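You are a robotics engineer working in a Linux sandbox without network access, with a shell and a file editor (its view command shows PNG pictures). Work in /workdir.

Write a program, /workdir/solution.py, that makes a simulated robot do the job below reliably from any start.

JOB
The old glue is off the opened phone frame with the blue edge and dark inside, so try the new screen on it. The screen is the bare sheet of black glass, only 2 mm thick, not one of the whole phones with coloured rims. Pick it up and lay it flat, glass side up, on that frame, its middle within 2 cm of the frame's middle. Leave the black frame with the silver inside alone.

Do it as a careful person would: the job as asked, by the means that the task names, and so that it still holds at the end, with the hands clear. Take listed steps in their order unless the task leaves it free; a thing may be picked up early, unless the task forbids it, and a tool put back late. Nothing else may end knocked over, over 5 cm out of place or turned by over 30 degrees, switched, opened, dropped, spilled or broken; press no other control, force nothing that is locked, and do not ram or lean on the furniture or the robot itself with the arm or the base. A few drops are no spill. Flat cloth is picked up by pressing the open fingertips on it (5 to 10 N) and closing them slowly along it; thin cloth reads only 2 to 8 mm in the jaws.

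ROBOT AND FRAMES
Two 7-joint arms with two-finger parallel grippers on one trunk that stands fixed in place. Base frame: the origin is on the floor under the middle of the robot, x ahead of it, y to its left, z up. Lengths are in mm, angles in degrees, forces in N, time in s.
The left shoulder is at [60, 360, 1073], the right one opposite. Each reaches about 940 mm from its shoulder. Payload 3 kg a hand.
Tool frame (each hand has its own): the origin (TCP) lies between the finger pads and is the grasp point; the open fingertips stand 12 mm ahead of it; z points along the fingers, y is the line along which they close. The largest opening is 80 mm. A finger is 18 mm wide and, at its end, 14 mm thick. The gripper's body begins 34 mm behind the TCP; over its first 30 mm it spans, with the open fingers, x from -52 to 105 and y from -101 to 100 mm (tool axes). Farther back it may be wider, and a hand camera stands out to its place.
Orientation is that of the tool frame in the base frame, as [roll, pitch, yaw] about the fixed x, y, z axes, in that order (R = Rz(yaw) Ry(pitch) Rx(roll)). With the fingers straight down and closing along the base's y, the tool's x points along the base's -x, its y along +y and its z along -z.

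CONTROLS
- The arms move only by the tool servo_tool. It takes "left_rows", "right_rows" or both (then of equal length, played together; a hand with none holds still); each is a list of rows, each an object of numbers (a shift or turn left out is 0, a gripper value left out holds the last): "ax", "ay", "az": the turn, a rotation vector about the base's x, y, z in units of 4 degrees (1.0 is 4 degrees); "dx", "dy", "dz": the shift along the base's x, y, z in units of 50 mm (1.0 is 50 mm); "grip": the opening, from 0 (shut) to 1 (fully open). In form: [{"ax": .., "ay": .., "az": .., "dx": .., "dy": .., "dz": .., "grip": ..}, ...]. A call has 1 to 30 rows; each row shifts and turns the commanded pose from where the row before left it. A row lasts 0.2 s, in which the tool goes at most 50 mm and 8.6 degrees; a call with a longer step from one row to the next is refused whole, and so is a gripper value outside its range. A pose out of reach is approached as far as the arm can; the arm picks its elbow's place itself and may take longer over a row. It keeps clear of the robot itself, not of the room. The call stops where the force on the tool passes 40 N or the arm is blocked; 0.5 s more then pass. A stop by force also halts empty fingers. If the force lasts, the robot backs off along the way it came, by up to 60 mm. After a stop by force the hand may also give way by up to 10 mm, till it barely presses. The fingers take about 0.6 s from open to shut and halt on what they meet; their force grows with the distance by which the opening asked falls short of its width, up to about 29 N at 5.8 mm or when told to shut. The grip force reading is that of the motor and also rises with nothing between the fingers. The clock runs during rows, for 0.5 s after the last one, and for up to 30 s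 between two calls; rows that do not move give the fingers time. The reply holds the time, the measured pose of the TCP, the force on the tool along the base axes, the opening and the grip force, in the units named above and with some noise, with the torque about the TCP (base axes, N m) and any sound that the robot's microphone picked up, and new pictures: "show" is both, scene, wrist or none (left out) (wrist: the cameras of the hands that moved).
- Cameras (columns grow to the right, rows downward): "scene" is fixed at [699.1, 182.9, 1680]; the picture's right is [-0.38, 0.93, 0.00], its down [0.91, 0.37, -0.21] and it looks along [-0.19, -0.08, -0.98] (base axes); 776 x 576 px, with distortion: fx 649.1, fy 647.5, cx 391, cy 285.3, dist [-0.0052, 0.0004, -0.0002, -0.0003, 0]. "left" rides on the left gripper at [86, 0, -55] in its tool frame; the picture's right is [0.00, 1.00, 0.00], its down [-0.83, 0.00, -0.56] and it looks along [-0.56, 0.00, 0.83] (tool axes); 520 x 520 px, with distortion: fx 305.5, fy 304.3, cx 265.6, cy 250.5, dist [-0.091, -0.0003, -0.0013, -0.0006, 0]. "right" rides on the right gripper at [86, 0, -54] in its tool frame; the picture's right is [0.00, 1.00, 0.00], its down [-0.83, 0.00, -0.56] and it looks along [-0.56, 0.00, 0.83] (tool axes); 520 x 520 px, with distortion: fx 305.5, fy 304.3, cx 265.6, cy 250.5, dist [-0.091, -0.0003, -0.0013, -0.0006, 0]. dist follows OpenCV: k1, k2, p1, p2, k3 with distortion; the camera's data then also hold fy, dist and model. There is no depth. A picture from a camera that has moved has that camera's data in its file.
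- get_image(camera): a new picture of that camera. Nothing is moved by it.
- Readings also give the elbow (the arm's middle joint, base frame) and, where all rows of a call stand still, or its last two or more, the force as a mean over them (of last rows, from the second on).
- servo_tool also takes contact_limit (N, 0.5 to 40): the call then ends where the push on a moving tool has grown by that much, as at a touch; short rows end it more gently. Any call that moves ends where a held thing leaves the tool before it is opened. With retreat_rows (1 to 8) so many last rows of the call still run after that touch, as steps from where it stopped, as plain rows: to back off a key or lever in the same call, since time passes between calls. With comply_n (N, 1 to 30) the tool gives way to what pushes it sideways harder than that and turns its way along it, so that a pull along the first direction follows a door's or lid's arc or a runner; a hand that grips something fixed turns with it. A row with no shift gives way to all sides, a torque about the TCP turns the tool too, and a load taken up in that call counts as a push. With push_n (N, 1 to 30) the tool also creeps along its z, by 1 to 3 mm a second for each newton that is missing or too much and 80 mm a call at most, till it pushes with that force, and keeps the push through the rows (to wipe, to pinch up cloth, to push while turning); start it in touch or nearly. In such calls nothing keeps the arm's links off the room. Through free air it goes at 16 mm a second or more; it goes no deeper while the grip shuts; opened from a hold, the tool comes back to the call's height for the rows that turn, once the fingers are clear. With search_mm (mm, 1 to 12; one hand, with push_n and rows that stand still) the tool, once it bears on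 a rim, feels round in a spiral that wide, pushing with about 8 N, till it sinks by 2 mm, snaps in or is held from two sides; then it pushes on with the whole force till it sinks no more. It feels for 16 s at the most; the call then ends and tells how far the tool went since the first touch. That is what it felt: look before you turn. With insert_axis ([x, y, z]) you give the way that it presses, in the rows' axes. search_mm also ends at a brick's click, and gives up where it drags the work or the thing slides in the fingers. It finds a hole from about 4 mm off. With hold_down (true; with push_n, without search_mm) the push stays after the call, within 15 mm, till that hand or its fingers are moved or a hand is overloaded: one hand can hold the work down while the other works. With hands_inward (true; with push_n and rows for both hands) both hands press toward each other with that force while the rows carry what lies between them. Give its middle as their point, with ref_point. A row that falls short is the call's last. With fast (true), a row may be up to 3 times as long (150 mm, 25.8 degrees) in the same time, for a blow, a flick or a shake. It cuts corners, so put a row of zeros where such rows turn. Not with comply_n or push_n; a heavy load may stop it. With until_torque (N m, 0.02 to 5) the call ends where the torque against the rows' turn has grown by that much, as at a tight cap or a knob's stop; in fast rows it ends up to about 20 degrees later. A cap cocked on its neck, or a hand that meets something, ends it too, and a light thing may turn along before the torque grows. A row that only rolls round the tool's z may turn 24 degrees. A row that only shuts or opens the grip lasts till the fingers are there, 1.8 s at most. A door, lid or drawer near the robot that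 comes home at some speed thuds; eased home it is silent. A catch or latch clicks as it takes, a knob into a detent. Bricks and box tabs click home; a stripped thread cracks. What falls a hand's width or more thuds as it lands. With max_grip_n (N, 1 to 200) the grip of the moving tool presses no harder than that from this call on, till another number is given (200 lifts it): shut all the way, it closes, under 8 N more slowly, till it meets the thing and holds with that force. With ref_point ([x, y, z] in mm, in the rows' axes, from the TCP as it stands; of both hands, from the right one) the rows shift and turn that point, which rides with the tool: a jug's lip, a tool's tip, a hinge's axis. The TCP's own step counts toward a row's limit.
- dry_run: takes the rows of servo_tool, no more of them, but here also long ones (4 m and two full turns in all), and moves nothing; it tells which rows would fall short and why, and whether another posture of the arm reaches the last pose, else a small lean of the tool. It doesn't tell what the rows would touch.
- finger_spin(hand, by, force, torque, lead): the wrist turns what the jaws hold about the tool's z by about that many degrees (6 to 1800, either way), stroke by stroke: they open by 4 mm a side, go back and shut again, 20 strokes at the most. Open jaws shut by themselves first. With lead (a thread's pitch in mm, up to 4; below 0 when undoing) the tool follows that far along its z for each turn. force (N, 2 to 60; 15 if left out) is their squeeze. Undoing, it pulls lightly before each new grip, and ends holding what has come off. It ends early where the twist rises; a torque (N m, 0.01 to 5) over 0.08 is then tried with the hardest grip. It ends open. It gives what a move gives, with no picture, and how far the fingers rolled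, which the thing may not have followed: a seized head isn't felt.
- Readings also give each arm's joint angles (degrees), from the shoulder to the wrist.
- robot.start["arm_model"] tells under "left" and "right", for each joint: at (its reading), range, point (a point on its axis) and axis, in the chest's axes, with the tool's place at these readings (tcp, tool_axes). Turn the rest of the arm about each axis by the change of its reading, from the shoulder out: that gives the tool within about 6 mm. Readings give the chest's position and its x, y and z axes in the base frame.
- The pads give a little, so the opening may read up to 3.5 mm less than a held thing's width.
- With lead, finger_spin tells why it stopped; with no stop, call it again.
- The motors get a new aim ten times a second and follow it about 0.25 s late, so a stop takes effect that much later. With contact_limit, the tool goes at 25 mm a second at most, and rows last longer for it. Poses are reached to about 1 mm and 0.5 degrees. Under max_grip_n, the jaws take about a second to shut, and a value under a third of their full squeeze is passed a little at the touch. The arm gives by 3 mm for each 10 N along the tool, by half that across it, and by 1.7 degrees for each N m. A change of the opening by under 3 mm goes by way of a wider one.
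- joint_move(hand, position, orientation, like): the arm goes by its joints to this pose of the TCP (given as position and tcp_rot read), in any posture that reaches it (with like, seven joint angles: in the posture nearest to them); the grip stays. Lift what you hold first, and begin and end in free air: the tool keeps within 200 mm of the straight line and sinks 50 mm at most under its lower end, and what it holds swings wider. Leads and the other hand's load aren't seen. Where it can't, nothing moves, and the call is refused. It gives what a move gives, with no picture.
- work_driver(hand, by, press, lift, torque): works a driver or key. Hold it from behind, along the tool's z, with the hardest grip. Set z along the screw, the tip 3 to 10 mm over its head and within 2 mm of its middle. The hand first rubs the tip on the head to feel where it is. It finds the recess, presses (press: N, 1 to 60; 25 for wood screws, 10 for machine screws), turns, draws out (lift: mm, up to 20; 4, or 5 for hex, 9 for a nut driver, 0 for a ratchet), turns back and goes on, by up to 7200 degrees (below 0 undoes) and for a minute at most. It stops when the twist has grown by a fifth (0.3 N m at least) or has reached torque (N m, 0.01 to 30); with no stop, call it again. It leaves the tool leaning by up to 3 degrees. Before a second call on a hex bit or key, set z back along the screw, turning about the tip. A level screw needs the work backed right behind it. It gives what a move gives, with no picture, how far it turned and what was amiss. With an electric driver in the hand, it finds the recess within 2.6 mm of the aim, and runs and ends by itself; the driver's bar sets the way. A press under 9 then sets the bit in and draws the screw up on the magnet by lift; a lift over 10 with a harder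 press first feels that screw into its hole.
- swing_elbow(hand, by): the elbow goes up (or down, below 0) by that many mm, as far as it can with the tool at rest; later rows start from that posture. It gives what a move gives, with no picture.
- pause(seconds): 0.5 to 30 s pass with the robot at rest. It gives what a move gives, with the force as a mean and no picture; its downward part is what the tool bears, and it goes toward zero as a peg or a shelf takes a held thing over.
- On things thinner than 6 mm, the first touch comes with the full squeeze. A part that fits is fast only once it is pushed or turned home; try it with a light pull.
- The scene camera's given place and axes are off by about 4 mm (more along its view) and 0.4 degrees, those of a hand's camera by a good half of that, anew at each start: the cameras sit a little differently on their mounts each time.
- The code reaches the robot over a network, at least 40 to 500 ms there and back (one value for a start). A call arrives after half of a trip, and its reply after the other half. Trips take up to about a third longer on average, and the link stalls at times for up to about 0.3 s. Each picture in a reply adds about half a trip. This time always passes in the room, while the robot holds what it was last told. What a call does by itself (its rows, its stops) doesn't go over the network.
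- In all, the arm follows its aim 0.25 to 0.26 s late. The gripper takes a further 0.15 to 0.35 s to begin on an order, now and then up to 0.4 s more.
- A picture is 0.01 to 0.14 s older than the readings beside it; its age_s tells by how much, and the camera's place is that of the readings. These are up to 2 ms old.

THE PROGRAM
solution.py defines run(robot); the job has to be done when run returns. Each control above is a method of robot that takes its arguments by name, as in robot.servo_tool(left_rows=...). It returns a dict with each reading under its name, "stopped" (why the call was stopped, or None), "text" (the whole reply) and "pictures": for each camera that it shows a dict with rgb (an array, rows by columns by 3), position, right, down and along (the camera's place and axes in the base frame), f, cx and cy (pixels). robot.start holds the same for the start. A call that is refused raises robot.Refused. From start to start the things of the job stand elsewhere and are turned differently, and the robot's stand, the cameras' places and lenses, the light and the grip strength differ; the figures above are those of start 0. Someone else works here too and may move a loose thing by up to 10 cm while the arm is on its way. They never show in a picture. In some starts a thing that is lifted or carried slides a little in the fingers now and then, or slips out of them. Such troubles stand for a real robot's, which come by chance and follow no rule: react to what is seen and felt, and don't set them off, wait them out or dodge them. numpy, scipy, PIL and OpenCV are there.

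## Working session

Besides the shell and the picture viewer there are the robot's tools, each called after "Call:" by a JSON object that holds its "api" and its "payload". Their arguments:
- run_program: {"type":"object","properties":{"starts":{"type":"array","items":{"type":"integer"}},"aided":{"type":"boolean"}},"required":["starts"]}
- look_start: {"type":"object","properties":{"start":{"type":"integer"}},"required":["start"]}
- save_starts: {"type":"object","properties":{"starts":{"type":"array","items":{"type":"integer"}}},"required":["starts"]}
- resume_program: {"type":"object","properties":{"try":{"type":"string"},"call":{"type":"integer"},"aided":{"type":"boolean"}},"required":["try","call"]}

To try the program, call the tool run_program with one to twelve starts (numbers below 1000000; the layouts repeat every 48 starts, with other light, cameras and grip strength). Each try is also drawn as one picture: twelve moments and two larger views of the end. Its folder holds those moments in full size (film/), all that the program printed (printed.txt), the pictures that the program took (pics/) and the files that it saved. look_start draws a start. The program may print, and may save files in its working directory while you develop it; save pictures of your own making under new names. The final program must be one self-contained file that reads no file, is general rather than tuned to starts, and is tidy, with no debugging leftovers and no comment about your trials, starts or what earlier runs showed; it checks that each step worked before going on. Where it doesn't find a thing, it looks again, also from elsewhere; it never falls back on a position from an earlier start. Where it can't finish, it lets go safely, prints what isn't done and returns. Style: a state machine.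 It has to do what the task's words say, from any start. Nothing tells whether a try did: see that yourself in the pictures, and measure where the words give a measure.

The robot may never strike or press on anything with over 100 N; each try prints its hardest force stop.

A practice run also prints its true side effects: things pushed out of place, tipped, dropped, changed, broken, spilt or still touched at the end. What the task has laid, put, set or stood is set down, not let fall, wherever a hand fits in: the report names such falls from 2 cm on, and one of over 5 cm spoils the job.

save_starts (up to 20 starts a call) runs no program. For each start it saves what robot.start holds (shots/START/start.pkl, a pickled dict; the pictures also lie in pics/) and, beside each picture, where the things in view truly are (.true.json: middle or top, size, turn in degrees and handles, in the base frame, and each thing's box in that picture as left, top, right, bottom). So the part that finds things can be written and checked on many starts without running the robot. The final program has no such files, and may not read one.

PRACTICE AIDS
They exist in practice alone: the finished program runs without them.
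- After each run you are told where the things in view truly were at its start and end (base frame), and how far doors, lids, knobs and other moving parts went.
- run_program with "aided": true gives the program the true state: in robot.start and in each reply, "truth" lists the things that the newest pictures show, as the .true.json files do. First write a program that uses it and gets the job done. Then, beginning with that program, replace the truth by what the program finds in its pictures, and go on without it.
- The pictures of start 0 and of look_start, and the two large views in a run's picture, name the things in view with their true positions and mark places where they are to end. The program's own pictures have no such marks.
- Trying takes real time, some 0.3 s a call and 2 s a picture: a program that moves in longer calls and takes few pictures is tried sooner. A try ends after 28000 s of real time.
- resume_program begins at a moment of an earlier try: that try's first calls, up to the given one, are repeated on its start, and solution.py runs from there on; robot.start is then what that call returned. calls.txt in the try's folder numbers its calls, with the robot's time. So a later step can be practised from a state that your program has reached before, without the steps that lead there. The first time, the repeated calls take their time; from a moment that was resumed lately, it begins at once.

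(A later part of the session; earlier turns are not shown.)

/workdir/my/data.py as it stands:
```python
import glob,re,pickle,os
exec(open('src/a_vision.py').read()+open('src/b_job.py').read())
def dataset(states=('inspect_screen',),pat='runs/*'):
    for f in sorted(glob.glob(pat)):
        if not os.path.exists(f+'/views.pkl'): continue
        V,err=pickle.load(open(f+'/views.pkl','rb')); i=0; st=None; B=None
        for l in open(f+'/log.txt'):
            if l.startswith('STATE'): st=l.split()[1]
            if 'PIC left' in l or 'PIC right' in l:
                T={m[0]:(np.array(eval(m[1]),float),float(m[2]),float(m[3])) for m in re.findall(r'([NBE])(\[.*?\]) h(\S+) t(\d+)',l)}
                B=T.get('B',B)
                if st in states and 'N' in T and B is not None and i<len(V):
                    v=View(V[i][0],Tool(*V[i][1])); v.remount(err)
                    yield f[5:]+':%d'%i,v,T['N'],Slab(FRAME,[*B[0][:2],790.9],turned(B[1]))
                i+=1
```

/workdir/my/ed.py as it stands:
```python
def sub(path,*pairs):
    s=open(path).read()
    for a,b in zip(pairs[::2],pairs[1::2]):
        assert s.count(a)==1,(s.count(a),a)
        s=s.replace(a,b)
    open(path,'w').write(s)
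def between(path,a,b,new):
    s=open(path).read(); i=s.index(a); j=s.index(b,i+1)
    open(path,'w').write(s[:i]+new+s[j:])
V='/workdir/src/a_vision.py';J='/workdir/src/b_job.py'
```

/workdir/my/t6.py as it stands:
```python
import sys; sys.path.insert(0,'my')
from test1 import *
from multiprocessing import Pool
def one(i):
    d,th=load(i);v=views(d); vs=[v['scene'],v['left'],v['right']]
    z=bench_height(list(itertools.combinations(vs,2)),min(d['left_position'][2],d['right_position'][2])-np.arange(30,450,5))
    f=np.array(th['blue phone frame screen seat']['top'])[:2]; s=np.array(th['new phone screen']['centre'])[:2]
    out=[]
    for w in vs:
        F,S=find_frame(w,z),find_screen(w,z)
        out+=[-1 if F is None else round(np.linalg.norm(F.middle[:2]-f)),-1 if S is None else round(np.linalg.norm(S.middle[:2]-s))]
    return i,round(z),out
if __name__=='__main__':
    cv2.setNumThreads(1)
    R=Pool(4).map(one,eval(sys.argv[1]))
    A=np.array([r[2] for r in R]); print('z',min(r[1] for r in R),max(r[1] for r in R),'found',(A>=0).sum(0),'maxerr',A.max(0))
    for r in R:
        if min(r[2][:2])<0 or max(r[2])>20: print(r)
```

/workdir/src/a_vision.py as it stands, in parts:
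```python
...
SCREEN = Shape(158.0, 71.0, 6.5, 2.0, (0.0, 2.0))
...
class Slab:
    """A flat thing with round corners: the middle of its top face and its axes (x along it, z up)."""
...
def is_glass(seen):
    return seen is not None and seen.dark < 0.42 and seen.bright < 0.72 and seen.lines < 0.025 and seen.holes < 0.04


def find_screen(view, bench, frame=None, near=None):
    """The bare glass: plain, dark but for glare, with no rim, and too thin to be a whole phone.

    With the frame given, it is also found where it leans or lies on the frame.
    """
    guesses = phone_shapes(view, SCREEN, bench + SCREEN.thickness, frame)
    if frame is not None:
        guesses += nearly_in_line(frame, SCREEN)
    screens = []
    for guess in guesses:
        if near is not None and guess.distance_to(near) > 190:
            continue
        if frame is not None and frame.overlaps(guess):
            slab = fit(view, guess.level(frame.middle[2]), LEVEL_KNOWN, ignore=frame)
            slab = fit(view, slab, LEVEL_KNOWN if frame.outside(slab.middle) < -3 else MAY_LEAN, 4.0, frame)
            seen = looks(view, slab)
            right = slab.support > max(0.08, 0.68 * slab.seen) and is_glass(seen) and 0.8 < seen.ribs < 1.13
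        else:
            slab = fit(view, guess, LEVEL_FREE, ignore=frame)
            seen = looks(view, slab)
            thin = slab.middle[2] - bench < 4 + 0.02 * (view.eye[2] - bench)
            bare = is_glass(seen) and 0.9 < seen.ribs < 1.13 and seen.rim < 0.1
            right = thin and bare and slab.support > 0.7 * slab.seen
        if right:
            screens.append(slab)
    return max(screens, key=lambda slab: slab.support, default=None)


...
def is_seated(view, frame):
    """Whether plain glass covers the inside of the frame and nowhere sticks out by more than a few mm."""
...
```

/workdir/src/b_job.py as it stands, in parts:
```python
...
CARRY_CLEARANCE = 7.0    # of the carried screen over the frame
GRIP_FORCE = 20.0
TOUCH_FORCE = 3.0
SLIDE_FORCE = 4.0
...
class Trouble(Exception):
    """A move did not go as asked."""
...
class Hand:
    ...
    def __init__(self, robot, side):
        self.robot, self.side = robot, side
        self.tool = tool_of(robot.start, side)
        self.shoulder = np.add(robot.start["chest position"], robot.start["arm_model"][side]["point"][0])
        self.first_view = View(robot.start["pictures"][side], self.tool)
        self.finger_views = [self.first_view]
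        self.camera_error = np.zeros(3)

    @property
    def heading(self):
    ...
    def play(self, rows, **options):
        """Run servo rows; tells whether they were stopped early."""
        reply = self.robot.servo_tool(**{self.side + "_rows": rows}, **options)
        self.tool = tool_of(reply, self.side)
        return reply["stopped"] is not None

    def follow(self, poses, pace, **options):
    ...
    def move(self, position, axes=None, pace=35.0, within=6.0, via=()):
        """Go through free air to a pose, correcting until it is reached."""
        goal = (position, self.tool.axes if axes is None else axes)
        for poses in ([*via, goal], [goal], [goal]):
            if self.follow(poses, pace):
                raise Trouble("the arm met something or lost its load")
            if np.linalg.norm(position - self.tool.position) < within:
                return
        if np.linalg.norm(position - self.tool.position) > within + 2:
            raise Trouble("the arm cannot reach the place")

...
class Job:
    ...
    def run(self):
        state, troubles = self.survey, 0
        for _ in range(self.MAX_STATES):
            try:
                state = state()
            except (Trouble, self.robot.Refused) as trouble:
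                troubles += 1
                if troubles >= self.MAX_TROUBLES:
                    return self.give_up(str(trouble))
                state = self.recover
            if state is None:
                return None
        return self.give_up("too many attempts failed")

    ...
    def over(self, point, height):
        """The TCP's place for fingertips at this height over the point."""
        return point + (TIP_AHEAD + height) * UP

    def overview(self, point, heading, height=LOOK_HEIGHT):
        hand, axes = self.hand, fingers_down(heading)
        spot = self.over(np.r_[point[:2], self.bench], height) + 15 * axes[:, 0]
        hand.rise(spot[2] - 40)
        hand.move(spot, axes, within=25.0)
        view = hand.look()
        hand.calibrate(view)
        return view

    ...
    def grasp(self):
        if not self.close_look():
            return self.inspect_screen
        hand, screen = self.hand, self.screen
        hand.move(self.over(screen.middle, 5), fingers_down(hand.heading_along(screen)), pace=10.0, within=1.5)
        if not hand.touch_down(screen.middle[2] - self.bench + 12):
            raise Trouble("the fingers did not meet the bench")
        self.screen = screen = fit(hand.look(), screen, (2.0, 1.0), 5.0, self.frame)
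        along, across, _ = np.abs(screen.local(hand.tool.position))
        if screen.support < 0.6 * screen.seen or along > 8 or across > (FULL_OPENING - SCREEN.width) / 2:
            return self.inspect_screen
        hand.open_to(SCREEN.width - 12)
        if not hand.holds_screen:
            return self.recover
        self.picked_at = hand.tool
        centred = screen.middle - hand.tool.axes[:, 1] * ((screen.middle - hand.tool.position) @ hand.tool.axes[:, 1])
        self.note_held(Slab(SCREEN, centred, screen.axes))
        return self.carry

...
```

View /workdir/my/t3.png

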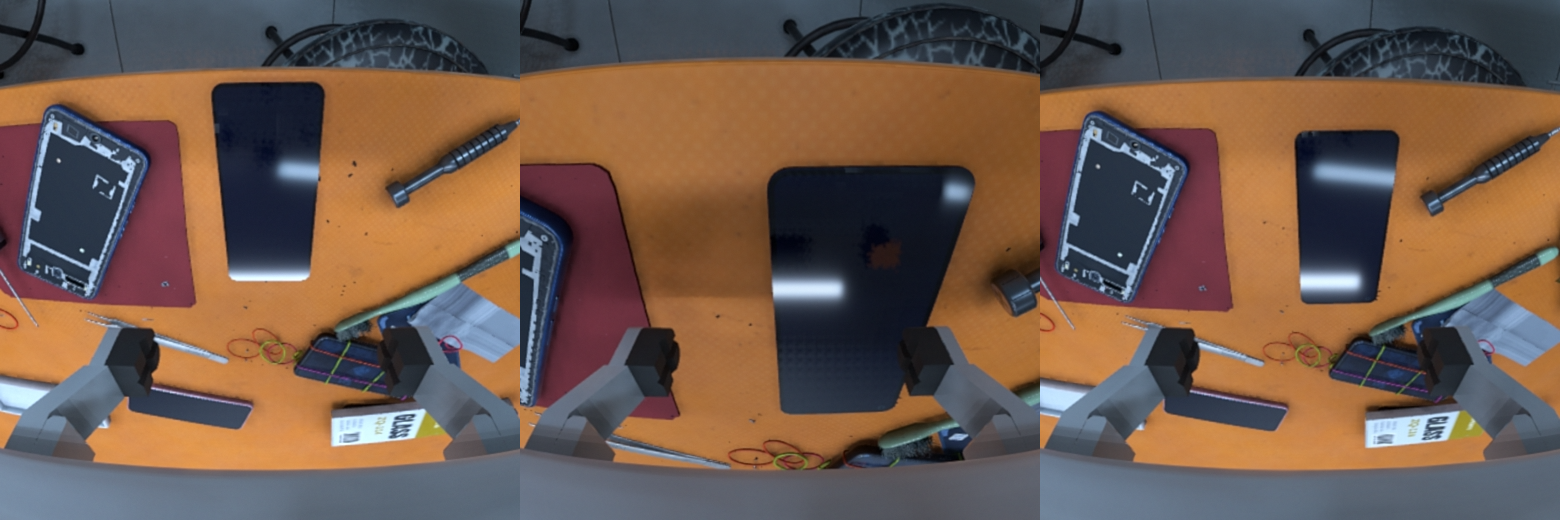

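```bash
cd /workdir && python3 - <<'E'
import sys; sys.path.insert(0,'my')
from ed import *
sub(V,
"and is_glass(seen) and 0.8 < seen.ribs < 1.13","and is_even_glass(seen)",
'''            bare = is_glass(seen) and 0.9 < seen.ribs < 1.13 and seen.rim < 0.1
            right = thin and bare and slab.support > 0.7 * slab.seen
''','''            right = thin and slab.support > 0.7 * slab.seen and is_even_glass(seen) and seen.rim < 0.1
''',
'''def find_screen(view''','''def is_even_glass(seen):
    """Glass from edge to edge. Where most of it is clearly black, more is put down to glare."""
    if not is_glass(seen):
        return False
    return 0.6 < seen.ribs < 1.25 if seen.bright < 0.45 else 0.9 < seen.ribs < 1.13


def find_screen(view''')
sub(J,
'''GRIP_FORCE = 20.0
''','''# Where the hand stands for an overview (tool axes); after a miss it takes the next place, to shift the glare.
VIEWPOINTS = np.array([[15, 0, 0], [25, 25, -20], [0, -25, -15], [40, -10, -35]])
GRIP_FORCE = 20.0
''',
'''        spot = self.over(np.r_[point[:2], self.bench], height) + 15 * axes[:, 0]
''','''        viewpoint = VIEWPOINTS[(self.searches + self.doubts) % len(VIEWPOINTS)]
        spot = self.over(np.r_[point[:2], self.bench], height) + axes @ viewpoint
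''',
'''        return reply["stopped"] is not None
''','''        self.stop_reason = reply["stopped"]
        return self.stop_reason is not None
''',
'''        self.camera_error = np.zeros(3)
''','''        self.camera_error = np.zeros(3)
        self.stop_reason = None
''',
'raise Trouble("the arm met something or lost its load")','raise Trouble("a move was " + self.stop_reason.split(";")[0])',
'''                state = self.recover
''','''                print("Trying again, because %s." % trouble)
                state = self.recover
''',
'''        if not hand.holds_screen:
            return self.recover
''','''        if not hand.holds_screen:
            raise Trouble("the fingers missed the screen's edges")
''')
E
cat src/a_vision.py src/b_job.py > solution.py; awk 'length>120{print FILENAME": "FNR": "length}' solution.py
cat > my/t11.py <<'E'
exec(open('my/data.py').read())
k=0
for n,v,N,F in dataset(pat='runs/0[01][013467]*'):
    k+=1; d=np.linalg.norm(N[0][:2]-F.middle[:2])
    if is_seated(v,F):
        if d>4.5: print(n,'seated at',d)
        continue
    s=find_screen(v,779.9,F,Slab(SCREEN,v.tool.position,np.eye(3)))
    if s is None: print(n,'NOT FOUND',N,d); continue
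    e=np.linalg.norm(s.middle[:2]-N[0][:2])
    if e>3: print(n,'err %.1f'%e,N)
print(k,'views')
E
export OMP_NUM_THREADS=1 OPENBLAS_NUM_THREADS=1; python3 my/t11.py & sed -i 's/Pool(4)/Pool(2)/' my/t6.py; python3 my/t6.py "range(0,60)" | head -14; wait
```

```text
007_start12:15 err 4.8 (array([656., 174., 787.]), 11.0, 8.0)
014_start2:11 seated at 8.246211251235321
014_start31:8 err 3.2 (array([652., 163., 788.]), 22.0, 10.0)
135 views
z 776 792 found [60 60 32 59 49 23] maxerr [15 14  7 14  8  8]
```

Call:
{"api": "run_program", "payload": {"starts": [2016,2019,2023,2027,2029,2031,2032,2034,2035,2037]}}

```text
start 2016: the program ran to its end; ended at 54 s after 33 calls; force stops 0; side effects: none; picture: runs/016_start2016/film.png
truly, at the start (base frame, mm): new phone screen middle [602.0, 203.0, 781.0], turned -45.0 degrees; blue phone frame screen seat top [727.0, 119.0, 789.0], turned -78.0 degrees; cleaning toothbrush middle [573.0, 386.0, 786.0], turned -11.0 degrees; silver precision screwdriver middle [477.0, 423.0, 786.0], turned -103.0 degrees; grey precision screwdriver middle [481.0, 289.0, 787.0], turned 170.0 degrees; grey screwdriver swivel top middle [540.0, 279.0, 789.0], turned to -0.0 degrees (shut 0.0, open 360.0); silver screwdriver swivel top middle [492.0, 489.0, 789.0], turned to -0.0 degrees (shut 0.0, open 360.0); SIM card middle [623.0, 415.0, 781.0], turned -45.0 degrees; charging board middle [613.0, 449.0, 782.0], turned -45.0 degrees; screen glue tube middle [460.0, 483.0, 790.0], turned -93.0 degrees; dirty cleaning rag middle [562.0, 482.0, 782.0], its own corners [[508.0, 552.0, 780.0], [545.0, 397.0, 780.0], [578.0, 404.0, 783.0], [539.0, 557.0, 781.0]], 71% lying open; pink rubber band middle [592.0,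 480.0, 785.0]; phone back cover middle [619.0, 472.0, 781.0], turned -20.0 degrees; stretched orange rubber band middle [662.0, 440.0, 788.0]; rubber-banded phone middle [677.0, 446.0, 787.0], turned -156.0 degrees; stretched green rubber band middle [672.0, 458.0, 788.0]
truly, at the end (base frame, mm): new phone screen middle [727.0, 120.0, 791.0], turned -78.0 degrees; blue phone frame screen seat top [727.0, 119.0, 789.0], turned -78.0 degrees; blue phone frame middle [727.0, 119.0, 786.0], turned -78.0 degrees; work mat middle [745.0, 120.0, 781.0], turned -45.0 degrees; glue remover power button middle [795.0, 59.0, 807.0], slid to -0.0 (shut 0.0, open 2.0); glue remover speed button middle [768.0, 28.0, 807.0], slid to -0.0 (shut 0.0, open 2.0); electric glue remover middle [773.0, 35.0, 794.0], turned 48.0 degrees; glue remover rod middle [842.0, 111.0, 794.0], turned to 0.0 degrees (shut 0.0, open 360.0); tweezers spring leg middle [807.0, 247.0, 785.0], turned to -0.0 degrees (shut 0.0, open 3.0); steel tweezers middle [806.0, 251.0, 781.0], turned -74.0 degrees; red rubber band middle [917.0, 106.0, 781.0]; peeled screen film middle [901.0, 34.0, 780.0], its own corners [[816.0, 14.0, 780.0], [856.0, -38.0, 780.0], [992.0, 52.0, 780.0], [944.0, 105.0, 781.0]], 100% lying open; orange rubber band middle [755.0, 324.0, 781.0]; orange rubber band middle [728.0, 335.0, 782.0]; green rubber band middle [735.0, 349.0, 784.0]; grey screwdriver swivel top middle [540.0, 279.0, 789.0], turned to -0.0 degrees (shut 0.0, open 360.0)
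truly, parts that move: grey screwdriver swivel top turns from 0 (shut) to 360 (open) degrees: -0 at the start, -0 to -0 on the way, -0 at the end; silver screwdriver swivel top turns from 0 (shut) to 360 (open) degrees: -0 at the start, -0 to -0 on the way, -0 at the end; glue remover power button slides from 0 (shut) to 2 (open) mm: -0 at the start, -0 to -0 on the way, -0 at the end; glue remover speed button slides from 0 (shut) to 2 (open) mm: -0 at the start, -0 to -0 on the way, -0 at the end; glue remover rod turns from 0 (shut) to 360 (open) degrees: 0 at the start, 0 to 0 on the way, 0 at the end; tweezers spring leg turns from 0 (shut) to 3 (open) degrees: -0 at the start, -0 to -0 on the way, -0 at the end
Done: the screen lies flat on the frame with the blue edge.

start 2019: the program ran to its end; ended at 60 s after 39 calls; force stops 0; side effects: none; picture: runs/016_start2019/film.png
truly, at the start (base frame, mm): new phone screen middle [638.0, 150.0, 781.0], turned -45.0 degrees; blue phone frame screen seat top [727.0, 48.0, 789.0], turned -78.0 degrees; grey precision screwdriver middle [482.0, 218.0, 787.0], turned 170.0 degrees; silver precision screwdriver middle [477.0, 352.0, 786.0], turned -103.0 degrees; grey screwdriver swivel top middle [540.0, 208.0, 789.0], turned to -0.0 degrees (shut 0.0, open 360.0); screen glue tube middle [460.0, 412.0, 790.0], turned -93.0 degrees; cleaning toothbrush middle [573.0, 315.0, 786.0], turned -11.0 degrees; silver screwdriver swivel top middle [493.0, 418.0, 789.0], turned to -0.0 degrees (shut 0.0, open 360.0); phone middle [343.0, 428.0, 784.0], turned -37.0 degrees; dirty cleaning rag middle [562.0, 411.0, 782.0], its own corners [[508.0, 481.0, 780.0], [545.0, 326.0, 780.0], [578.0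, 333.0, 783.0], [539.0, 486.0, 781.0]], 71% lying open; glue remover speed button middle [768.0, -43.0, 807.0], slid to -0.0 (shut 0.0, open 2.0); SIM card middle [623.0, 344.0, 781.0], turned -45.0 degrees; charging board middle [613.0, 378.0, 782.0], turned -45.0 degrees; pink rubber band middle [592.0, 409.0, 785.0]; pink rubber band middle [590.0, 414.0, 783.0]; screen heater dial middle [392.0, 510.0, 810.0], turned to 0.0 degrees (shut 0.0, open 180.0)
truly, at the end (base frame, mm): new phone screen middle [725.0, 47.0, 791.0], turned -78.0 degrees; blue phone frame screen seat top [727.0, 48.0, 789.0], turned -78.0 degrees; blue phone frame middle [727.0, 48.0, 786.0], turned -78.0 degrees; work mat middle [745.0, 49.0, 781.0], turned -45.0 degrees; glue remover power button middle [795.0, -12.0, 807.0], slid to -0.0 (shut 0.0, open 2.0); glue remover speed button middle [768.0, -43.0, 807.0], slid to -0.0 (shut 0.0, open 2.0); electric glue remover middle [773.0, -36.0, 794.0], turned 48.0 degrees; glue remover rod middle [842.0, 40.0, 794.0], turned to 0.0 degrees (shut 0.0, open 360.0); tweezers spring leg middle [807.0, 176.0, 785.0], turned to -0.0 degrees (shut 0.0, open 3.0); steel tweezers middle [806.0, 180.0, 781.0], turned -74.0 degrees; red rubber band middle [917.0, 35.0, 781.0]; peeled screen film middle [901.0, -37.0, 780.0], its own corners [[816.0, -57.0, 780.0], [856.0, -109.0, 780.0], [992.0, -19.0, 780.0], [944.0, 34.0, 781.0]], 100% lying open; orange rubber band middle [755.0, 253.0, 781.0]; orange rubber band middle [728.0, 264.0, 782.0]; grey screwdriver swivel top middle [540.0, 208.0, 789.0], turned to -0.0 degrees (shut 0.0, open 360.0); green rubber band middle [735.0, 278.0, 784.0]
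truly, parts that move: grey screwdriver swivel top turns from 0 (shut) to 360 (open) degrees: -0 at the start, -0 to -0 on the way, -0 at the end; silver screwdriver swivel top turns from 0 (shut) to 360 (open) degrees: -0 at the start, -0 to -0 on the way, -0 at the end; glue remover speed button slides from 0 (shut) to 2 (open) mm: -0 at the start, -0 to -0 on the way, -0 at the end; screen heater dial turns from 0 (shut) to 180 (open) degrees: 0 at the start, 0 to 0 on the way, 0 at the end; glue remover power button slides from 0 (shut) to 2 (open) mm: -0 at the start, -0 to -0 on the way, -0 at the end; glue remover rod turns from 0 (shut) to 360 (open) degrees: 0 at the start, 0 to 0 on the way, 0 at the end; tweezers spring leg turns from 0 (shut) to 3 (open) degrees: -0 at the start, -0 to -0 on the way, -0 at the end
Done: the screen lies flat on the frame with the blue edge.

start 2023: the program ran to its end; ended at 62 s after 38 calls; force stops 0; side effects: none; picture: runs/016_start2023/film.png
truly, at the start (base frame, mm): new phone screen middle [673.0, 262.0, 781.0], turned -45.0 degrees; blue phone frame screen seat top [762.0, 154.0, 789.0], turned -78.0 degrees; grey precision screwdriver middle [517.0, 325.0, 787.0], turned 170.0 degrees; grey screwdriver swivel top middle [575.0, 314.0, 789.0], turned to -0.0 degrees (shut 0.0, open 360.0); silver precision screwdriver middle [512.0, 458.0, 786.0], turned -103.0 degrees; cleaning toothbrush middle [608.0, 421.0, 786.0], turned -11.0 degrees; screen glue tube middle [495.0, 518.0, 790.0], turned -93.0 degrees; vibration motor middle [637.0, 459.0, 782.0], turned -45.0 degrees; silver screwdriver swivel top middle [528.0, 525.0, 789.0], turned to -0.0 degrees (shut 0.0, open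 360.0); SIM card middle [659.0, 451.0, 781.0], turned -45.0 degrees; charging board middle [648.0, 484.0, 782.0], turned -45.0 degrees; dirty cleaning rag middle [597.0, 517.0, 782.0], its own corners [[543.0, 587.0, 780.0], [580.0, 433.0, 780.0], [613.0, 440.0, 783.0], [574.0, 592.0, 781.0]], 71% lying open; pink rubber band middle [627.0, 516.0, 785.0]; pink rubber band middle [626.0, 520.0, 783.0]; phone back cover middle [654.0, 507.0, 781.0], turned -20.0 degrees; stretched orange rubber band middle [698.0, 475.0, 788.0]
truly, at the end (base frame, mm): new phone screen middle [761.0, 154.0, 791.0], turned -79.0 degrees; blue phone frame screen seat top [762.0, 154.0, 789.0], turned -78.0 degrees; blue phone frame middle [762.0, 154.0, 786.0], turned -78.0 degrees; work mat middle [780.0, 155.0, 781.0], turned -45.0 degrees; glue remover power button middle [831.0, 94.0, 807.0], slid to -0.0 (shut 0.0, open 2.0); glue remover speed button middle [803.0, 64.0, 807.0], slid to -0.0 (shut 0.0, open 2.0); electric glue remover middle [809.0, 70.0, 794.0], turned 48.0 degrees; glue remover rod middle [877.0, 146.0, 794.0], turned to 0.0 degrees (shut 0.0, open 360.0); tweezers spring leg middle [843.0, 282.0, 785.0], turned to -0.0 degrees (shut 0.0, open 3.0); steel tweezers middle [842.0, 286.0, 781.0], turned -74.0 degrees; red rubber band middle [952.0, 142.0, 781.0]; peeled screen film middle [936.0, 70.0, 780.0], its own corners [[851.0, 49.0, 780.0], [892.0, -3.0, 780.0], [1027.0, 87.0, 780.0], [979.0, 140.0, 781.0]], 100% lying open; orange rubber band middle [790.0, 359.0, 781.0]; orange rubber band middle [763.0, 370.0, 782.0]; grey screwdriver swivel top middle [575.0, 314.0, 789.0], turned to -0.0 degrees (shut 0.0, open 360.0); green rubber band middle [770.0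, 384.0, 784.0]
truly, parts that move: grey screwdriver swivel top turns from 0 (shut) to 360 (open) degrees: -0 at the start, -0 to -0 on the way, -0 at the end; silver screwdriver swivel top turns from 0 (shut) to 360 (open) degrees: -0 at the start, -0 to -0 on the way, -0 at the end; glue remover power button slides from 0 (shut) to 2 (open) mm: -0 at the start, -0 to -0 on the way, -0 at the end; glue remover speed button slides from 0 (shut) to 2 (open) mm: -0 at the start, -0 to -0 on the way, -0 at the end; glue remover rod turns from 0 (shut) to 360 (open) degrees: 0 at the start, 0 to 0 on the way, 0 at the end; tweezers spring leg turns from 0 (shut) to 3 (open) degrees: -0 at the start, -0 to -0 on the way, -0 at the end
Done: the screen lies flat on the frame with the blue edge.

start 2027: the program ran to its end; ended at 136 s after 87 calls; force stops 0; side effects: none; picture: runs/016_start2027/film.png
truly, at the start (base frame, mm): new phone screen middle [654.0, 257.0, 781.0], turned -45.0 degrees; blue phone frame screen seat top [762.0, 154.0, 789.0], turned -78.0 degrees; silver precision screwdriver middle [512.0, 458.0, 786.0], turned -103.0 degrees; screen glue tube middle [495.0, 518.0, 790.0], turned -93.0 degrees; grey precision screwdriver middle [517.0, 325.0, 787.0], turned 170.0 degrees; silver screwdriver swivel top middle [528.0, 524.0, 789.0], turned to -0.0 degrees (shut 0.0, open 360.0); phone middle [378.0, 534.0, 784.0], turned -37.0 degrees; grey screwdriver swivel top middle [575.0, 314.0, 789.0], turned to -0.0 degrees (shut 0.0, open 360.0); cleaning toothbrush middle [608.0, 421.0, 786.0], turned -11.0 degrees; screen heater dial middle [427.0, 617.0, 810.0], turned to 0.0 degrees (shut 0.0, open 180.0); dirty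 cleaning rag middle [597.0, 517.0, 782.0], its own corners [[543.0, 587.0, 780.0], [580.0, 432.0, 780.0], [613.0, 439.0, 783.0], [575.0, 592.0, 781.0]], 71% lying open; pink rubber band middle [628.0, 515.0, 785.0]; charging board middle [648.0, 484.0, 782.0], turned -45.0 degrees; SIM card middle [659.0, 450.0, 781.0], turned -45.0 degrees; phone back cover middle [654.0, 507.0, 781.0], turned -20.0 degrees; stretched orange rubber band middle [698.0, 475.0, 788.0]
truly, at the end (base frame, mm): new phone screen middle [762.0, 154.0, 791.0], turned -78.0 degrees; blue phone frame screen seat top [762.0, 155.0, 789.0], turned -78.0 degrees; blue phone frame middle [762.0, 155.0, 786.0], turned -78.0 degrees; work mat middle [780.0, 155.0, 781.0], turned -45.0 degrees; glue remover power button middle [830.0, 95.0, 807.0], slid to -0.0 (shut 0.0, open 2.0); glue remover speed button middle [802.0, 64.0, 807.0], slid to -0.0 (shut 0.0, open 2.0); electric glue remover middle [808.0, 70.0, 794.0], turned 48.0 degrees; glue remover rod middle [877.0, 147.0, 794.0], turned to 0.0 degrees (shut 0.0, open 360.0); tweezers spring leg middle [843.0, 282.0, 785.0], turned to -0.0 degrees (shut 0.0, open 3.0); steel tweezers middle [842.0, 286.0, 781.0], turned -74.0 degrees; red rubber band middle [952.0, 141.0, 781.0]; peeled screen film middle [936.0, 69.0, 780.0], its own corners [[851.0, 49.0, 780.0], [892.0, -3.0, 780.0], [1027.0, 87.0, 780.0], [979.0, 140.0, 781.0]], 100% lying open; orange rubber band middle [790.0, 359.0, 781.0]; orange rubber band middle [763.0, 370.0, 782.0]; green rubber band middle [770.0, 384.0, 784.0]; grey screwdriver swivel top middle [575.0, 314.0, 789.0], turned to -0.0 degrees (shut 0.0, open 360.0)
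truly, parts that move: silver screwdriver swivel top turns from 0 (shut) to 360 (open) degrees: -0 at the start, -0 to -0 on the way, -0 at the end; grey screwdriver swivel top turns from 0 (shut) to 360 (open) degrees: -0 at the start, -0 to -0 on the way, -0 at the end; screen heater dial turns from 0 (shut) to 180 (open) degrees: 0 at the start, 0 to 0 on the way, 0 at the end; glue remover power button slides from 0 (shut) to 2 (open) mm: -0 at the start, -0 to -0 on the way, -0 at the end; glue remover speed button slides from 0 (shut) to 2 (open) mm: -0 at the start, -0 to -0 on the way, -0 at the end; glue remover rod turns from 0 (shut) to 360 (open) degrees: 0 at the start, 0 to 0 on the way, 0 at the end; tweezers spring leg turns from 0 (shut) to 3 (open) degrees: -0 at the start, -0 to -0 on the way, -0 at the end
Trying again, because a move was stopped in row 5 (left hand): the held thing left the tool.
Trying again, because a move was stopped in row 7 (left hand): the held thing left the tool.
Done: the screen lies flat on the frame with the blue edge.

start 2029: the program ran to its end; ended at 58 s after 36 calls; force stops 0; side effects: none; picture: runs/016_start2029/film.png
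truly, at the start (base frame, mm): new phone screen middle [617.0, 157.0, 781.0], turned -45.0 degrees; blue phone frame screen seat top [727.0, 48.0, 789.0], turned -78.0 degrees; grey precision screwdriver middle [482.0, 219.0, 787.0], turned 170.0 degrees; grey screwdriver swivel top middle [540.0, 208.0, 789.0], turned to -0.0 degrees (shut 0.0, open 360.0); cleaning toothbrush middle [573.0, 315.0, 786.0], turned -11.0 degrees; silver precision screwdriver middle [477.0, 352.0, 786.0], turned -103.0 degrees; silver screwdriver swivel top middle [492.0, 418.0, 789.0], turned to -0.0 degrees (shut 0.0, open 360.0); screen glue tube middle [460.0, 412.0, 790.0], turned -93.0 degrees; SIM card middle [623.0, 345.0, 781.0], turned -45.0 degrees; charging board middle [613.0, 378.0, 782.0], turned -45.0 degrees; dirty cleaning rag middle [562.0, 411.0, 782.0], its own corners [[508.0, 481.0, 780.0], [545.0, 327.0, 780.0], [578.0, 334.0, 783.0], [539.0, 486.0, 781.0]], 71% lying open; pink rubber band middle [592.0, 409.0, 785.0]; phone back cover middle [619.0, 401.0, 781.0], turned -20.0 degrees; stretched orange rubber band middle [662.0, 369.0, 788.0]; stretched green rubber band middle [695.0, 336.0, 787.0]; rubber-banded phone middle [677.0, 376.0, 787.0], turned -156.0 degrees
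truly, at the end (base frame, mm): new phone screen middle [722.0, 50.0, 791.0], turned -77.0 degrees; blue phone frame screen seat top [727.0, 48.0, 789.0], turned -78.0 degrees; blue phone frame middle [727.0, 48.0, 786.0], turned -78.0 degrees; work mat middle [745.0, 49.0, 781.0], turned -45.0 degrees; glue remover power button middle [796.0, -12.0, 807.0], slid to -0.0 (shut 0.0, open 2.0); glue remover speed button middle [768.0, -43.0, 807.0], slid to -0.0 (shut 0.0, open 2.0); electric glue remover middle [774.0, -36.0, 794.0], turned 48.0 degrees; glue remover rod middle [842.0, 40.0, 794.0], turned to 0.0 degrees (shut 0.0, open 360.0); tweezers spring leg middle [807.0, 176.0, 785.0], turned to -0.0 degrees (shut 0.0, open 3.0); steel tweezers middle [806.0, 180.0, 781.0], turned -74.0 degrees; red rubber band middle [917.0, 36.0, 781.0]; peeled screen film middle [901.0, -36.0, 780.0], its own corners [[816.0, -57.0, 780.0], [856.0, -109.0, 780.0], [992.0, -19.0, 780.0], [944.0, 34.0, 781.0]], 100% lying open; orange rubber band middle [755.0, 253.0, 781.0]; orange rubber band middle [728.0, 264.0, 782.0]; green rubber band middle [735.0, 278.0, 784.0]; grey screwdriver swivel top middle [540.0, 208.0, 789.0], turned to -0.0 degrees (shut 0.0, open 360.0)
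truly, parts that move: grey screwdriver swivel top turns from 0 (shut) to 360 (open) degrees: -0 at the start, -0 to -0 on the way, -0 at the end; silver screwdriver swivel top turns from 0 (shut) to 360 (open) degrees: -0 at the start, -0 to -0 on the way, -0 at the end; glue remover power button slides from 0 (shut) to 2 (open) mm: -0 at the start, -0 to -0 on the way, -0 at the end; glue remover speed button slides from 0 (shut) to 2 (open) mm: -0 at the start, -0 to -0 on the way, -0 at the end; glue remover rod turns from 0 (shut) to 360 (open) degrees: 0 at the start, 0 to 0 on the way, 0 at the end; tweezers spring leg turns from 0 (shut) to 3 (open) degrees: -0 at the start, -0 to -0 on the way, -0 at the end
Trying again, because a move was stopped in row 9 (left hand): the held thing left the tool.
Done: the screen lies flat on the frame with the blue edge.

start 2031: the program ran to its end; ended at 109 s after 74 calls; force stops 0; side effects: none; picture: runs/016_start2031/film.png
truly, at the start (base frame, mm): new phone screen middle [641.0, 226.0, 781.0], turned -45.0 degrees; blue phone frame screen seat top [727.0, 119.0, 789.0], turned -78.0 degrees; cleaning toothbrush middle [573.0, 386.0, 786.0], turned -11.0 degrees; silver precision screwdriver middle [477.0, 422.0, 786.0], turned -103.0 degrees; vibration motor middle [602.0, 424.0, 782.0], turned -45.0 degrees; silver screwdriver swivel top middle [493.0, 489.0, 789.0], turned to -0.0 degrees (shut 0.0, open 360.0); dirty cleaning rag middle [562.0, 482.0, 782.0], its own corners [[508.0, 552.0, 780.0], [545.0, 397.0, 780.0], [578.0, 404.0, 783.0], [539.0, 556.0, 781.0]], 71% lying open; grey screwdriver swivel top middle [540.0, 279.0, 789.0], turned to -0.0 degrees (shut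 0.0, open 360.0); grey precision screwdriver middle [482.0, 289.0, 787.0], turned 170.0 degrees; charging board middle [613.0, 449.0, 782.0], turned -45.0 degrees; SIM card middle [623.0, 415.0, 781.0], turned -45.0 degrees; screen glue tube middle [460.0, 483.0, 790.0], turned -93.0 degrees; pink rubber band middle [592.0, 480.0, 785.0]; pink rubber band middle [590.0, 485.0, 783.0]; phone back cover middle [619.0, 472.0, 781.0], turned -20.0 degrees; stretched orange rubber band middle [662.0, 439.0, 788.0]
truly, at the end (base frame, mm): new phone screen middle [731.0, 120.0, 791.0], turned -78.0 degrees; blue phone frame screen seat top [727.0, 119.0, 789.0], turned -78.0 degrees; blue phone frame middle [727.0, 119.0, 786.0], turned -78.0 degrees; work mat middle [745.0, 120.0, 781.0], turned -45.0 degrees; glue remover power button middle [795.0, 59.0, 807.0], slid to -0.0 (shut 0.0, open 2.0); glue remover speed button middle [767.0, 28.0, 807.0], slid to -0.0 (shut 0.0, open 2.0); electric glue remover middle [773.0, 35.0, 794.0], turned 48.0 degrees; glue remover rod middle [842.0, 111.0, 794.0], turned to 0.0 degrees (shut 0.0, open 360.0); tweezers spring leg middle [807.0, 247.0, 785.0], turned to -0.0 degrees (shut 0.0, open 3.0); steel tweezers middle [806.0, 250.0, 781.0], turned -74.0 degrees; red rubber band middle [917.0, 106.0, 781.0]; peeled screen film middle [901.0, 34.0, 780.0], its own corners [[816.0, 14.0, 780.0], [856.0, -38.0, 780.0], [992.0, 52.0, 780.0], [944.0, 105.0, 781.0]], 100% lying open; orange rubber band middle [755.0, 324.0, 781.0]; orange rubber band middle [728.0, 334.0, 782.0]; green rubber band middle [735.0, 349.0, 784.0]; grey screwdriver swivel top middle [540.0, 279.0, 789.0], turned to -0.0 degrees (shut 0.0, open 360.0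)
truly, parts that move: silver screwdriver swivel top turns from 0 (shut) to 360 (open) degrees: -0 at the start, -0 to -0 on the way, -0 at the end; grey screwdriver swivel top turns from 0 (shut) to 360 (open) degrees: -0 at the start, -0 to -0 on the way, -0 at the end; glue remover power button slides from 0 (shut) to 2 (open) mm: -0 at the start, -0 to -0 on the way, -0 at the end; glue remover speed button slides from 0 (shut) to 2 (open) mm: -0 at the start, -0 to -0 on the way, -0 at the end; glue remover rod turns from 0 (shut) to 360 (open) degrees: 0 at the start, 0 to 0 on the way, 0 at the end; tweezers spring leg turns from 0 (shut) to 3 (open) degrees: -0 at the start, -0 to -0 on the way, -0 at the end
Trying again, because a move was stopped in row 11 (left hand): the held thing left the tool.
Done: the screen lies flat on the frame with the blue edge.

start 2032: the program ran to its end; ended at 275 s after 163 calls; force stops 0; side effects: none; picture: runs/016_start2032/film.png
truly, at the start (base frame, mm): new phone screen middle [568.0, 176.0, 781.0], turned -45.0 degrees; blue phone frame screen seat top [692.0, 83.0, 789.0], turned -78.0 degrees; grey precision screwdriver middle [446.0, 254.0, 787.0], turned 170.0 degrees; grey screwdriver swivel top middle [505.0, 244.0, 789.0], turned to -0.0 degrees (shut 0.0, open 360.0); silver precision screwdriver middle [441.0, 387.0, 786.0], turned -103.0 degrees; glue remover speed button middle [732.0, -7.0, 807.0], slid to -0.0 (shut 0.0, open 2.0); cleaning toothbrush middle [538.0, 350.0, 786.0], turned -11.0 degrees; electric glue remover middle [738.0, -1.0, 794.0], turned 48.0 degrees; screen glue tube middle [425.0, 447.0, 790.0], turned -93.0 degrees; silver screwdriver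 swivel top middle [457.0, 454.0, 789.0], turned to -0.0 degrees (shut 0.0, open 360.0); glue remover power button middle [760.0, 23.0, 807.0], slid to -0.0 (shut 0.0, open 2.0); blue phone frame middle [692.0, 83.0, 786.0], turned -78.0 degrees; SIM card middle [588.0, 380.0, 781.0], turned -45.0 degrees; dirty cleaning rag middle [526.0, 446.0, 782.0], its own corners [[473.0, 517.0, 780.0], [510.0, 362.0, 780.0], [543.0, 369.0, 783.0], [504.0, 521.0, 781.0]], 71% lying open; charging board middle [577.0, 413.0, 782.0], turned -45.0 degrees; pink rubber band middle [557.0, 445.0, 785.0]
truly, at the end (base frame, mm): new phone screen middle [693.0, 83.0, 791.0], turned -78.0 degrees; blue phone frame screen seat top [691.0, 84.0, 789.0], turned -78.0 degrees; blue phone frame middle [691.0, 84.0, 786.0], turned -78.0 degrees; work mat middle [709.0, 85.0, 781.0], turned -45.0 degrees; glue remover power button middle [759.0, 24.0, 807.0], slid to -0.0 (shut 0.0, open 2.0); glue remover speed button middle [731.0, -6.0, 807.0], slid to -0.0 (shut 0.0, open 2.0); electric glue remover middle [737.0, 0.0, 794.0], turned 48.0 degrees; glue remover rod middle [806.0, 76.0, 794.0], turned to 0.0 degrees (shut 0.0, open 360.0); tweezers spring leg middle [772.0, 211.0, 785.0], turned to -0.0 degrees (shut 0.0, open 3.0); steel tweezers middle [771.0, 215.0, 781.0], turned -74.0 degrees; red rubber band middle [881.0, 71.0, 781.0]; peeled screen film middle [866.0, -1.0, 780.0], its own corners [[780.0, -22.0, 780.0], [821.0, -74.0, 780.0], [957.0, 16.0, 780.0], [908.0, 69.0, 781.0]], 100% lying open; orange rubber band middle [720.0, 288.0, 781.0]; orange rubber band middle [692.0, 299.0, 782.0]; green rubber band middle [700.0, 313.0, 784.0]; pink rubber band middle [697.0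, 325.0, 781.0]
truly, parts that move: grey screwdriver swivel top turns from 0 (shut) to 360 (open) degrees: -0 at the start, -0 to -0 on the way, -0 at the end; glue remover speed button slides from 0 (shut) to 2 (open) mm: -0 at the start, -0 to -0 on the way, -0 at the end; silver screwdriver swivel top turns from 0 (shut) to 360 (open) degrees: -0 at the start, -0 to -0 on the way, -0 at the end; glue remover power button slides from 0 (shut) to 2 (open) mm: -0 at the start, -0 to -0 on the way, -0 at the end; glue remover rod turns from 0 (shut) to 360 (open) degrees: 0 at the start, 0 to 0 on the way, 0 at the end; tweezers spring leg turns from 0 (shut) to 3 (open) degrees: -0 at the start, -0 to -0 on the way, -0 at the end
Trying again, because a move was stopped in row 9 (left hand): the held thing left the tool.
Trying again, because a move was stopped in row 9 (left hand): the held thing left the tool.
Trying again, because a move was stopped in row 8 (left hand): the held thing left the tool.
Trying again, because a move was stopped in row 9 (left hand): the held thing left the tool.
Done: the screen lies flat on the frame with the blue edge.

start 2034: the program ran to its end; ended at 39 s after 24 calls; force stops 0; side effects: none; picture: runs/016_start2034/film.png
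truly, at the start (base frame, mm): new phone screen middle [622.0, 243.0, 781.0], turned -45.0 degrees; blue phone frame screen seat top [727.0, 119.0, 789.0], turned -78.0 degrees; cleaning toothbrush middle [573.0, 386.0, 786.0], turned -11.0 degrees; grey screwdriver swivel top middle [540.0, 279.0, 789.0], turned to -0.0 degrees (shut 0.0, open 360.0); grey precision screwdriver middle [482.0, 289.0, 787.0], turned 170.0 degrees; vibration motor middle [602.0, 424.0, 782.0], turned -45.0 degrees; silver precision screwdriver middle [477.0, 422.0, 786.0], turned -103.0 degrees; SIM card middle [623.0, 415.0, 781.0], turned -45.0 degrees; flex tab middle [489.0, 447.0, 780.0], turned -45.0 degrees; charging board middle [613.0, 449.0, 782.0], turned -45.0 degrees; dirty cleaning rag middle [562.0, 482.0, 782.0], its own corners [[508.0, 552.0, 780.0], [545.0, 397.0, 780.0], [578.0, 404.0, 783.0], [539.0, 556.0, 781.0]], 71% lying open; pink rubber band middle [592.0, 480.0, 785.0]; silver screwdriver swivel top middle [493.0, 489.0, 789.0], turned to -0.0 degrees (shut 0.0, open 360.0); stretched orange rubber band middle [662.0, 439.0, 788.0]; pink rubber band middle [590.0, 485.0, 783.0]; phone back cover middle [619.0, 472.0, 781.0], turned -20.0 degrees
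truly, at the end (base frame, mm): new phone screen middle [727.0, 119.0, 791.0], turned -78.0 degrees; blue phone frame screen seat top [727.0, 119.0, 789.0], turned -78.0 degrees; blue phone frame middle [727.0, 119.0, 786.0], turned -78.0 degrees; work mat middle [745.0, 120.0, 781.0], turned -45.0 degrees; glue remover power button middle [795.0, 59.0, 807.0], slid to -0.0 (shut 0.0, open 2.0); glue remover speed button middle [768.0, 28.0, 807.0], slid to -0.0 (shut 0.0, open 2.0); electric glue remover middle [773.0, 34.0, 794.0], turned 48.0 degrees; glue remover rod middle [842.0, 111.0, 794.0], turned to 0.0 degrees (shut 0.0, open 360.0); tweezers spring leg middle [807.0, 247.0, 785.0], turned to -0.0 degrees (shut 0.0, open 3.0); steel tweezers middle [806.0, 250.0, 781.0], turned -74.0 degrees; red rubber band middle [917.0, 106.0, 781.0]; peeled screen film middle [901.0, 34.0, 780.0], its own corners [[816.0, 14.0, 780.0], [856.0, -38.0, 780.0], [992.0, 52.0, 780.0], [944.0, 105.0, 781.0]], 100% lying open; orange rubber band middle [755.0, 324.0, 781.0]; orange rubber band middle [728.0, 334.0, 782.0]; green rubber band middle [735.0, 349.0, 784.0]; grey screwdriver swivel top middle [540.0, 279.0, 789.0], turned to -0.0 degrees (shut 0.0, open 360.0)
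truly, parts that move: grey screwdriver swivel top turns from 0 (shut) to 360 (open) degrees: -0 at the start, -0 to -0 on the way, -0 at the end; silver screwdriver swivel top turns from 0 (shut) to 360 (open) degrees: -0 at the start, -0 to -0 on the way, -0 at the end; glue remover power button slides from 0 (shut) to 2 (open) mm: -0 at the start, -0 to -0 on the way, -0 at the end; glue remover speed button slides from 0 (shut) to 2 (open) mm: -0 at the start, -0 to -0 on the way, -0 at the end; glue remover rod turns from 0 (shut) to 360 (open) degrees: 0 at the start, 0 to 0 on the way, 0 at the end; tweezers spring leg turns from 0 (shut) to 3 (open) degrees: -0 at the start, -0 to -0 on the way, -0 at the end
Done: the screen lies flat on the frame with the blue edge.

start 2035: the program ran to its end; ended at 56 s after 33 calls; force stops 0; side effects: none; picture: runs/016_start2035/film.png
truly, at the start (base frame, mm): new phone screen middle [612.0, 212.0, 781.0], turned -45.0 degrees; blue phone frame screen seat top [727.0, 119.0, 789.0], turned -78.0 degrees; grey precision screwdriver middle [482.0, 289.0, 787.0], turned 170.0 degrees; grey screwdriver swivel top middle [540.0, 279.0, 789.0], turned to -0.0 degrees (shut 0.0, open 360.0); cleaning toothbrush middle [573.0, 386.0, 786.0], turned -11.0 degrees; silver precision screwdriver middle [477.0, 422.0, 786.0], turned -103.0 degrees; screen glue tube middle [460.0, 483.0, 790.0], turned -93.0 degrees; silver screwdriver swivel top middle [493.0, 489.0, 789.0], turned to -0.0 degrees (shut 0.0, open 360.0); SIM card middle [623.0, 415.0, 781.0], turned -45.0 degrees; charging board middle [613.0, 449.0, 782.0], turned -45.0 degrees; dirty cleaning rag middle [562.0, 482.0, 782.0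], its own corners [[508.0, 552.0, 780.0], [545.0, 397.0, 780.0], [578.0, 404.0, 783.0], [539.0, 556.0, 781.0]], 71% lying open; pink rubber band middle [592.0, 480.0, 785.0]; stretched orange rubber band middle [662.0, 439.0, 788.0]; phone back cover middle [619.0, 472.0, 781.0], turned -20.0 degrees; stretched green rubber band middle [695.0, 406.0, 787.0]; rubber-banded phone middle [677.0, 446.0, 787.0], turned -156.0 degrees
truly, at the end (base frame, mm): new phone screen middle [732.0, 119.0, 791.0], turned -78.0 degrees; blue phone frame screen seat top [727.0, 119.0, 789.0], turned -78.0 degrees; blue phone frame middle [727.0, 119.0, 786.0], turned -78.0 degrees; work mat middle [745.0, 120.0, 781.0], turned -45.0 degrees; glue remover power button middle [795.0, 59.0, 807.0], slid to -0.0 (shut 0.0, open 2.0); glue remover speed button middle [768.0, 28.0, 807.0], slid to -0.0 (shut 0.0, open 2.0); electric glue remover middle [773.0, 34.0, 794.0], turned 48.0 degrees; earth clip middle [735.0, 210.0, 783.0], turned -25.0 degrees; glue remover rod middle [842.0, 111.0, 794.0], turned to 0.0 degrees (shut 0.0, open 360.0); tweezers spring leg middle [807.0, 247.0, 785.0], turned to -0.0 degrees (shut 0.0, open 3.0); steel tweezers middle [806.0, 250.0, 781.0], turned -74.0 degrees; red rubber band middle [917.0, 106.0, 781.0]; peeled screen film middle [901.0, 34.0, 780.0], its own corners [[816.0, 14.0, 780.0], [856.0, -38.0, 780.0], [992.0, 52.0, 780.0], [944.0, 105.0, 781.0]], 100% lying open; orange rubber band middle [755.0, 324.0, 781.0]; orange rubber band middle [728.0, 334.0, 782.0]; green rubber band middle [735.0, 349.0, 784.0]
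truly, parts that move: grey screwdriver swivel top turns from 0 (shut) to 360 (open) degrees: -0 at the start, -0 to -0 on the way, -0 at the end; silver screwdriver swivel top turns from 0 (shut) to 360 (open) degrees: -0 at the start, -0 to -0 on the way, -0 at the end; glue remover power button slides from 0 (shut) to 2 (open) mm: -0 at the start, -0 to -0 on the way, -0 at the end; glue remover speed button slides from 0 (shut) to 2 (open) mm: -0 at the start, -0 to -0 on the way, -0 at the end; glue remover rod turns from 0 (shut) to 360 (open) degrees: 0 at the start, 0 to 0 on the way, 0 at the end; tweezers spring leg turns from 0 (shut) to 3 (open) degrees: -0 at the start, -0 to -0 on the way, -0 at the end
Done: the screen lies flat on the frame with the blue edge.

start 2037: the program ran to its end; ended at 231 s after 132 calls; force stops 0; side effects: none; picture: runs/016_start2037/film.png
truly, at the start (base frame, mm): new phone screen middle [602.0, 216.0, 781.0], turned -45.0 degrees; blue phone frame screen seat top [727.0, 119.0, 789.0], turned -78.0 degrees; cleaning toothbrush middle [573.0, 386.0, 786.0], turned -11.0 degrees; grey screwdriver swivel top middle [540.0, 279.0, 789.0], turned to -0.0 degrees (shut 0.0, open 360.0); grey precision screwdriver middle [482.0, 289.0, 787.0], turned 170.0 degrees; silver precision screwdriver middle [477.0, 422.0, 786.0], turned -103.0 degrees; SIM card middle [623.0, 415.0, 781.0], turned -45.0 degrees; flex tab middle [489.0, 447.0, 780.0], turned -45.0 degrees; charging board middle [613.0, 449.0, 782.0], turned -45.0 degrees; dirty cleaning rag middle [562.0, 482.0, 782.0], its own corners [[508.0, 552.0, 780.0], [545.0, 397.0, 780.0], [578.0, 404.0, 783.0], [539.0, 556.0, 781.0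]], 71% lying open; pink rubber band middle [592.0, 480.0, 785.0]; silver screwdriver swivel top middle [493.0, 489.0, 789.0], turned to -0.0 degrees (shut 0.0, open 360.0); pink rubber band middle [590.0, 485.0, 783.0]; phone back cover middle [619.0, 472.0, 781.0], turned -20.0 degrees; stretched orange rubber band middle [662.0, 439.0, 788.0]; screen glue tube middle [460.0, 483.0, 790.0], turned -93.0 degrees
truly, at the end (base frame, mm): new phone screen middle [727.0, 118.0, 791.0], turned -78.0 degrees; blue phone frame screen seat top [727.0, 119.0, 789.0], turned -78.0 degrees; blue phone frame middle [727.0, 119.0, 786.0], turned -78.0 degrees; work mat middle [745.0, 120.0, 781.0], turned -45.0 degrees; glue remover power button middle [795.0, 59.0, 807.0], slid to -0.0 (shut 0.0, open 2.0); glue remover speed button middle [767.0, 28.0, 807.0], slid to -0.0 (shut 0.0, open 2.0); electric glue remover middle [773.0, 35.0, 794.0], turned 48.0 degrees; glue remover rod middle [842.0, 111.0, 794.0], turned to 0.0 degrees (shut 0.0, open 360.0); tweezers spring leg middle [807.0, 247.0, 785.0], turned to -0.0 degrees (shut 0.0, open 3.0); steel tweezers middle [806.0, 250.0, 781.0], turned -74.0 degrees; red rubber band middle [917.0, 106.0, 781.0]; peeled screen film middle [901.0, 34.0, 780.0], its own corners [[816.0, 14.0, 780.0], [856.0, -38.0, 780.0], [992.0, 52.0, 780.0], [944.0, 105.0, 781.0]], 100% lying open; orange rubber band middle [755.0, 324.0, 781.0]; orange rubber band middle [728.0, 334.0, 782.0]; green rubber band middle [735.0, 349.0, 784.0]; grey screwdriver swivel top middle [540.0, 279.0, 789.0], turned to -0.0 degrees (shut 0.0, open 360.0)
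truly, parts that move: grey screwdriver swivel top turns from 0 (shut) to 360 (open) degrees: -0 at the start, -0 to -0 on the way, -0 at the end; silver screwdriver swivel top turns from 0 (shut) to 360 (open) degrees: -0 at the start, -0 to -0 on the way, -0 at the end; glue remover power button slides from 0 (shut) to 2 (open) mm: -0 at the start, -0 to -0 on the way, -0 at the end; glue remover speed button slides from 0 (shut) to 2 (open) mm: -0 at the start, -0 to -0 on the way, -0 at the end; glue remover rod turns from 0 (shut) to 360 (open) degrees: 0 at the start, 0 to 0 on the way, 0 at the end; tweezers spring leg turns from 0 (shut) to 3 (open) degrees: -0 at the start, -0 to -0 on the way, -0 at the end
Trying again, because a move was stopped in row 5 (left hand): the held thing left the tool.
Trying again, because a move was stopped in row 4 (left hand): the held thing left the tool.
Trying again, because a move was stopped in row 4 (left hand): the held thing left the tool.
Trying again, because a move was stopped in row 9 (left hand): the held thing left the tool.
Done: the screen lies flat on the frame with the blue edge.
```

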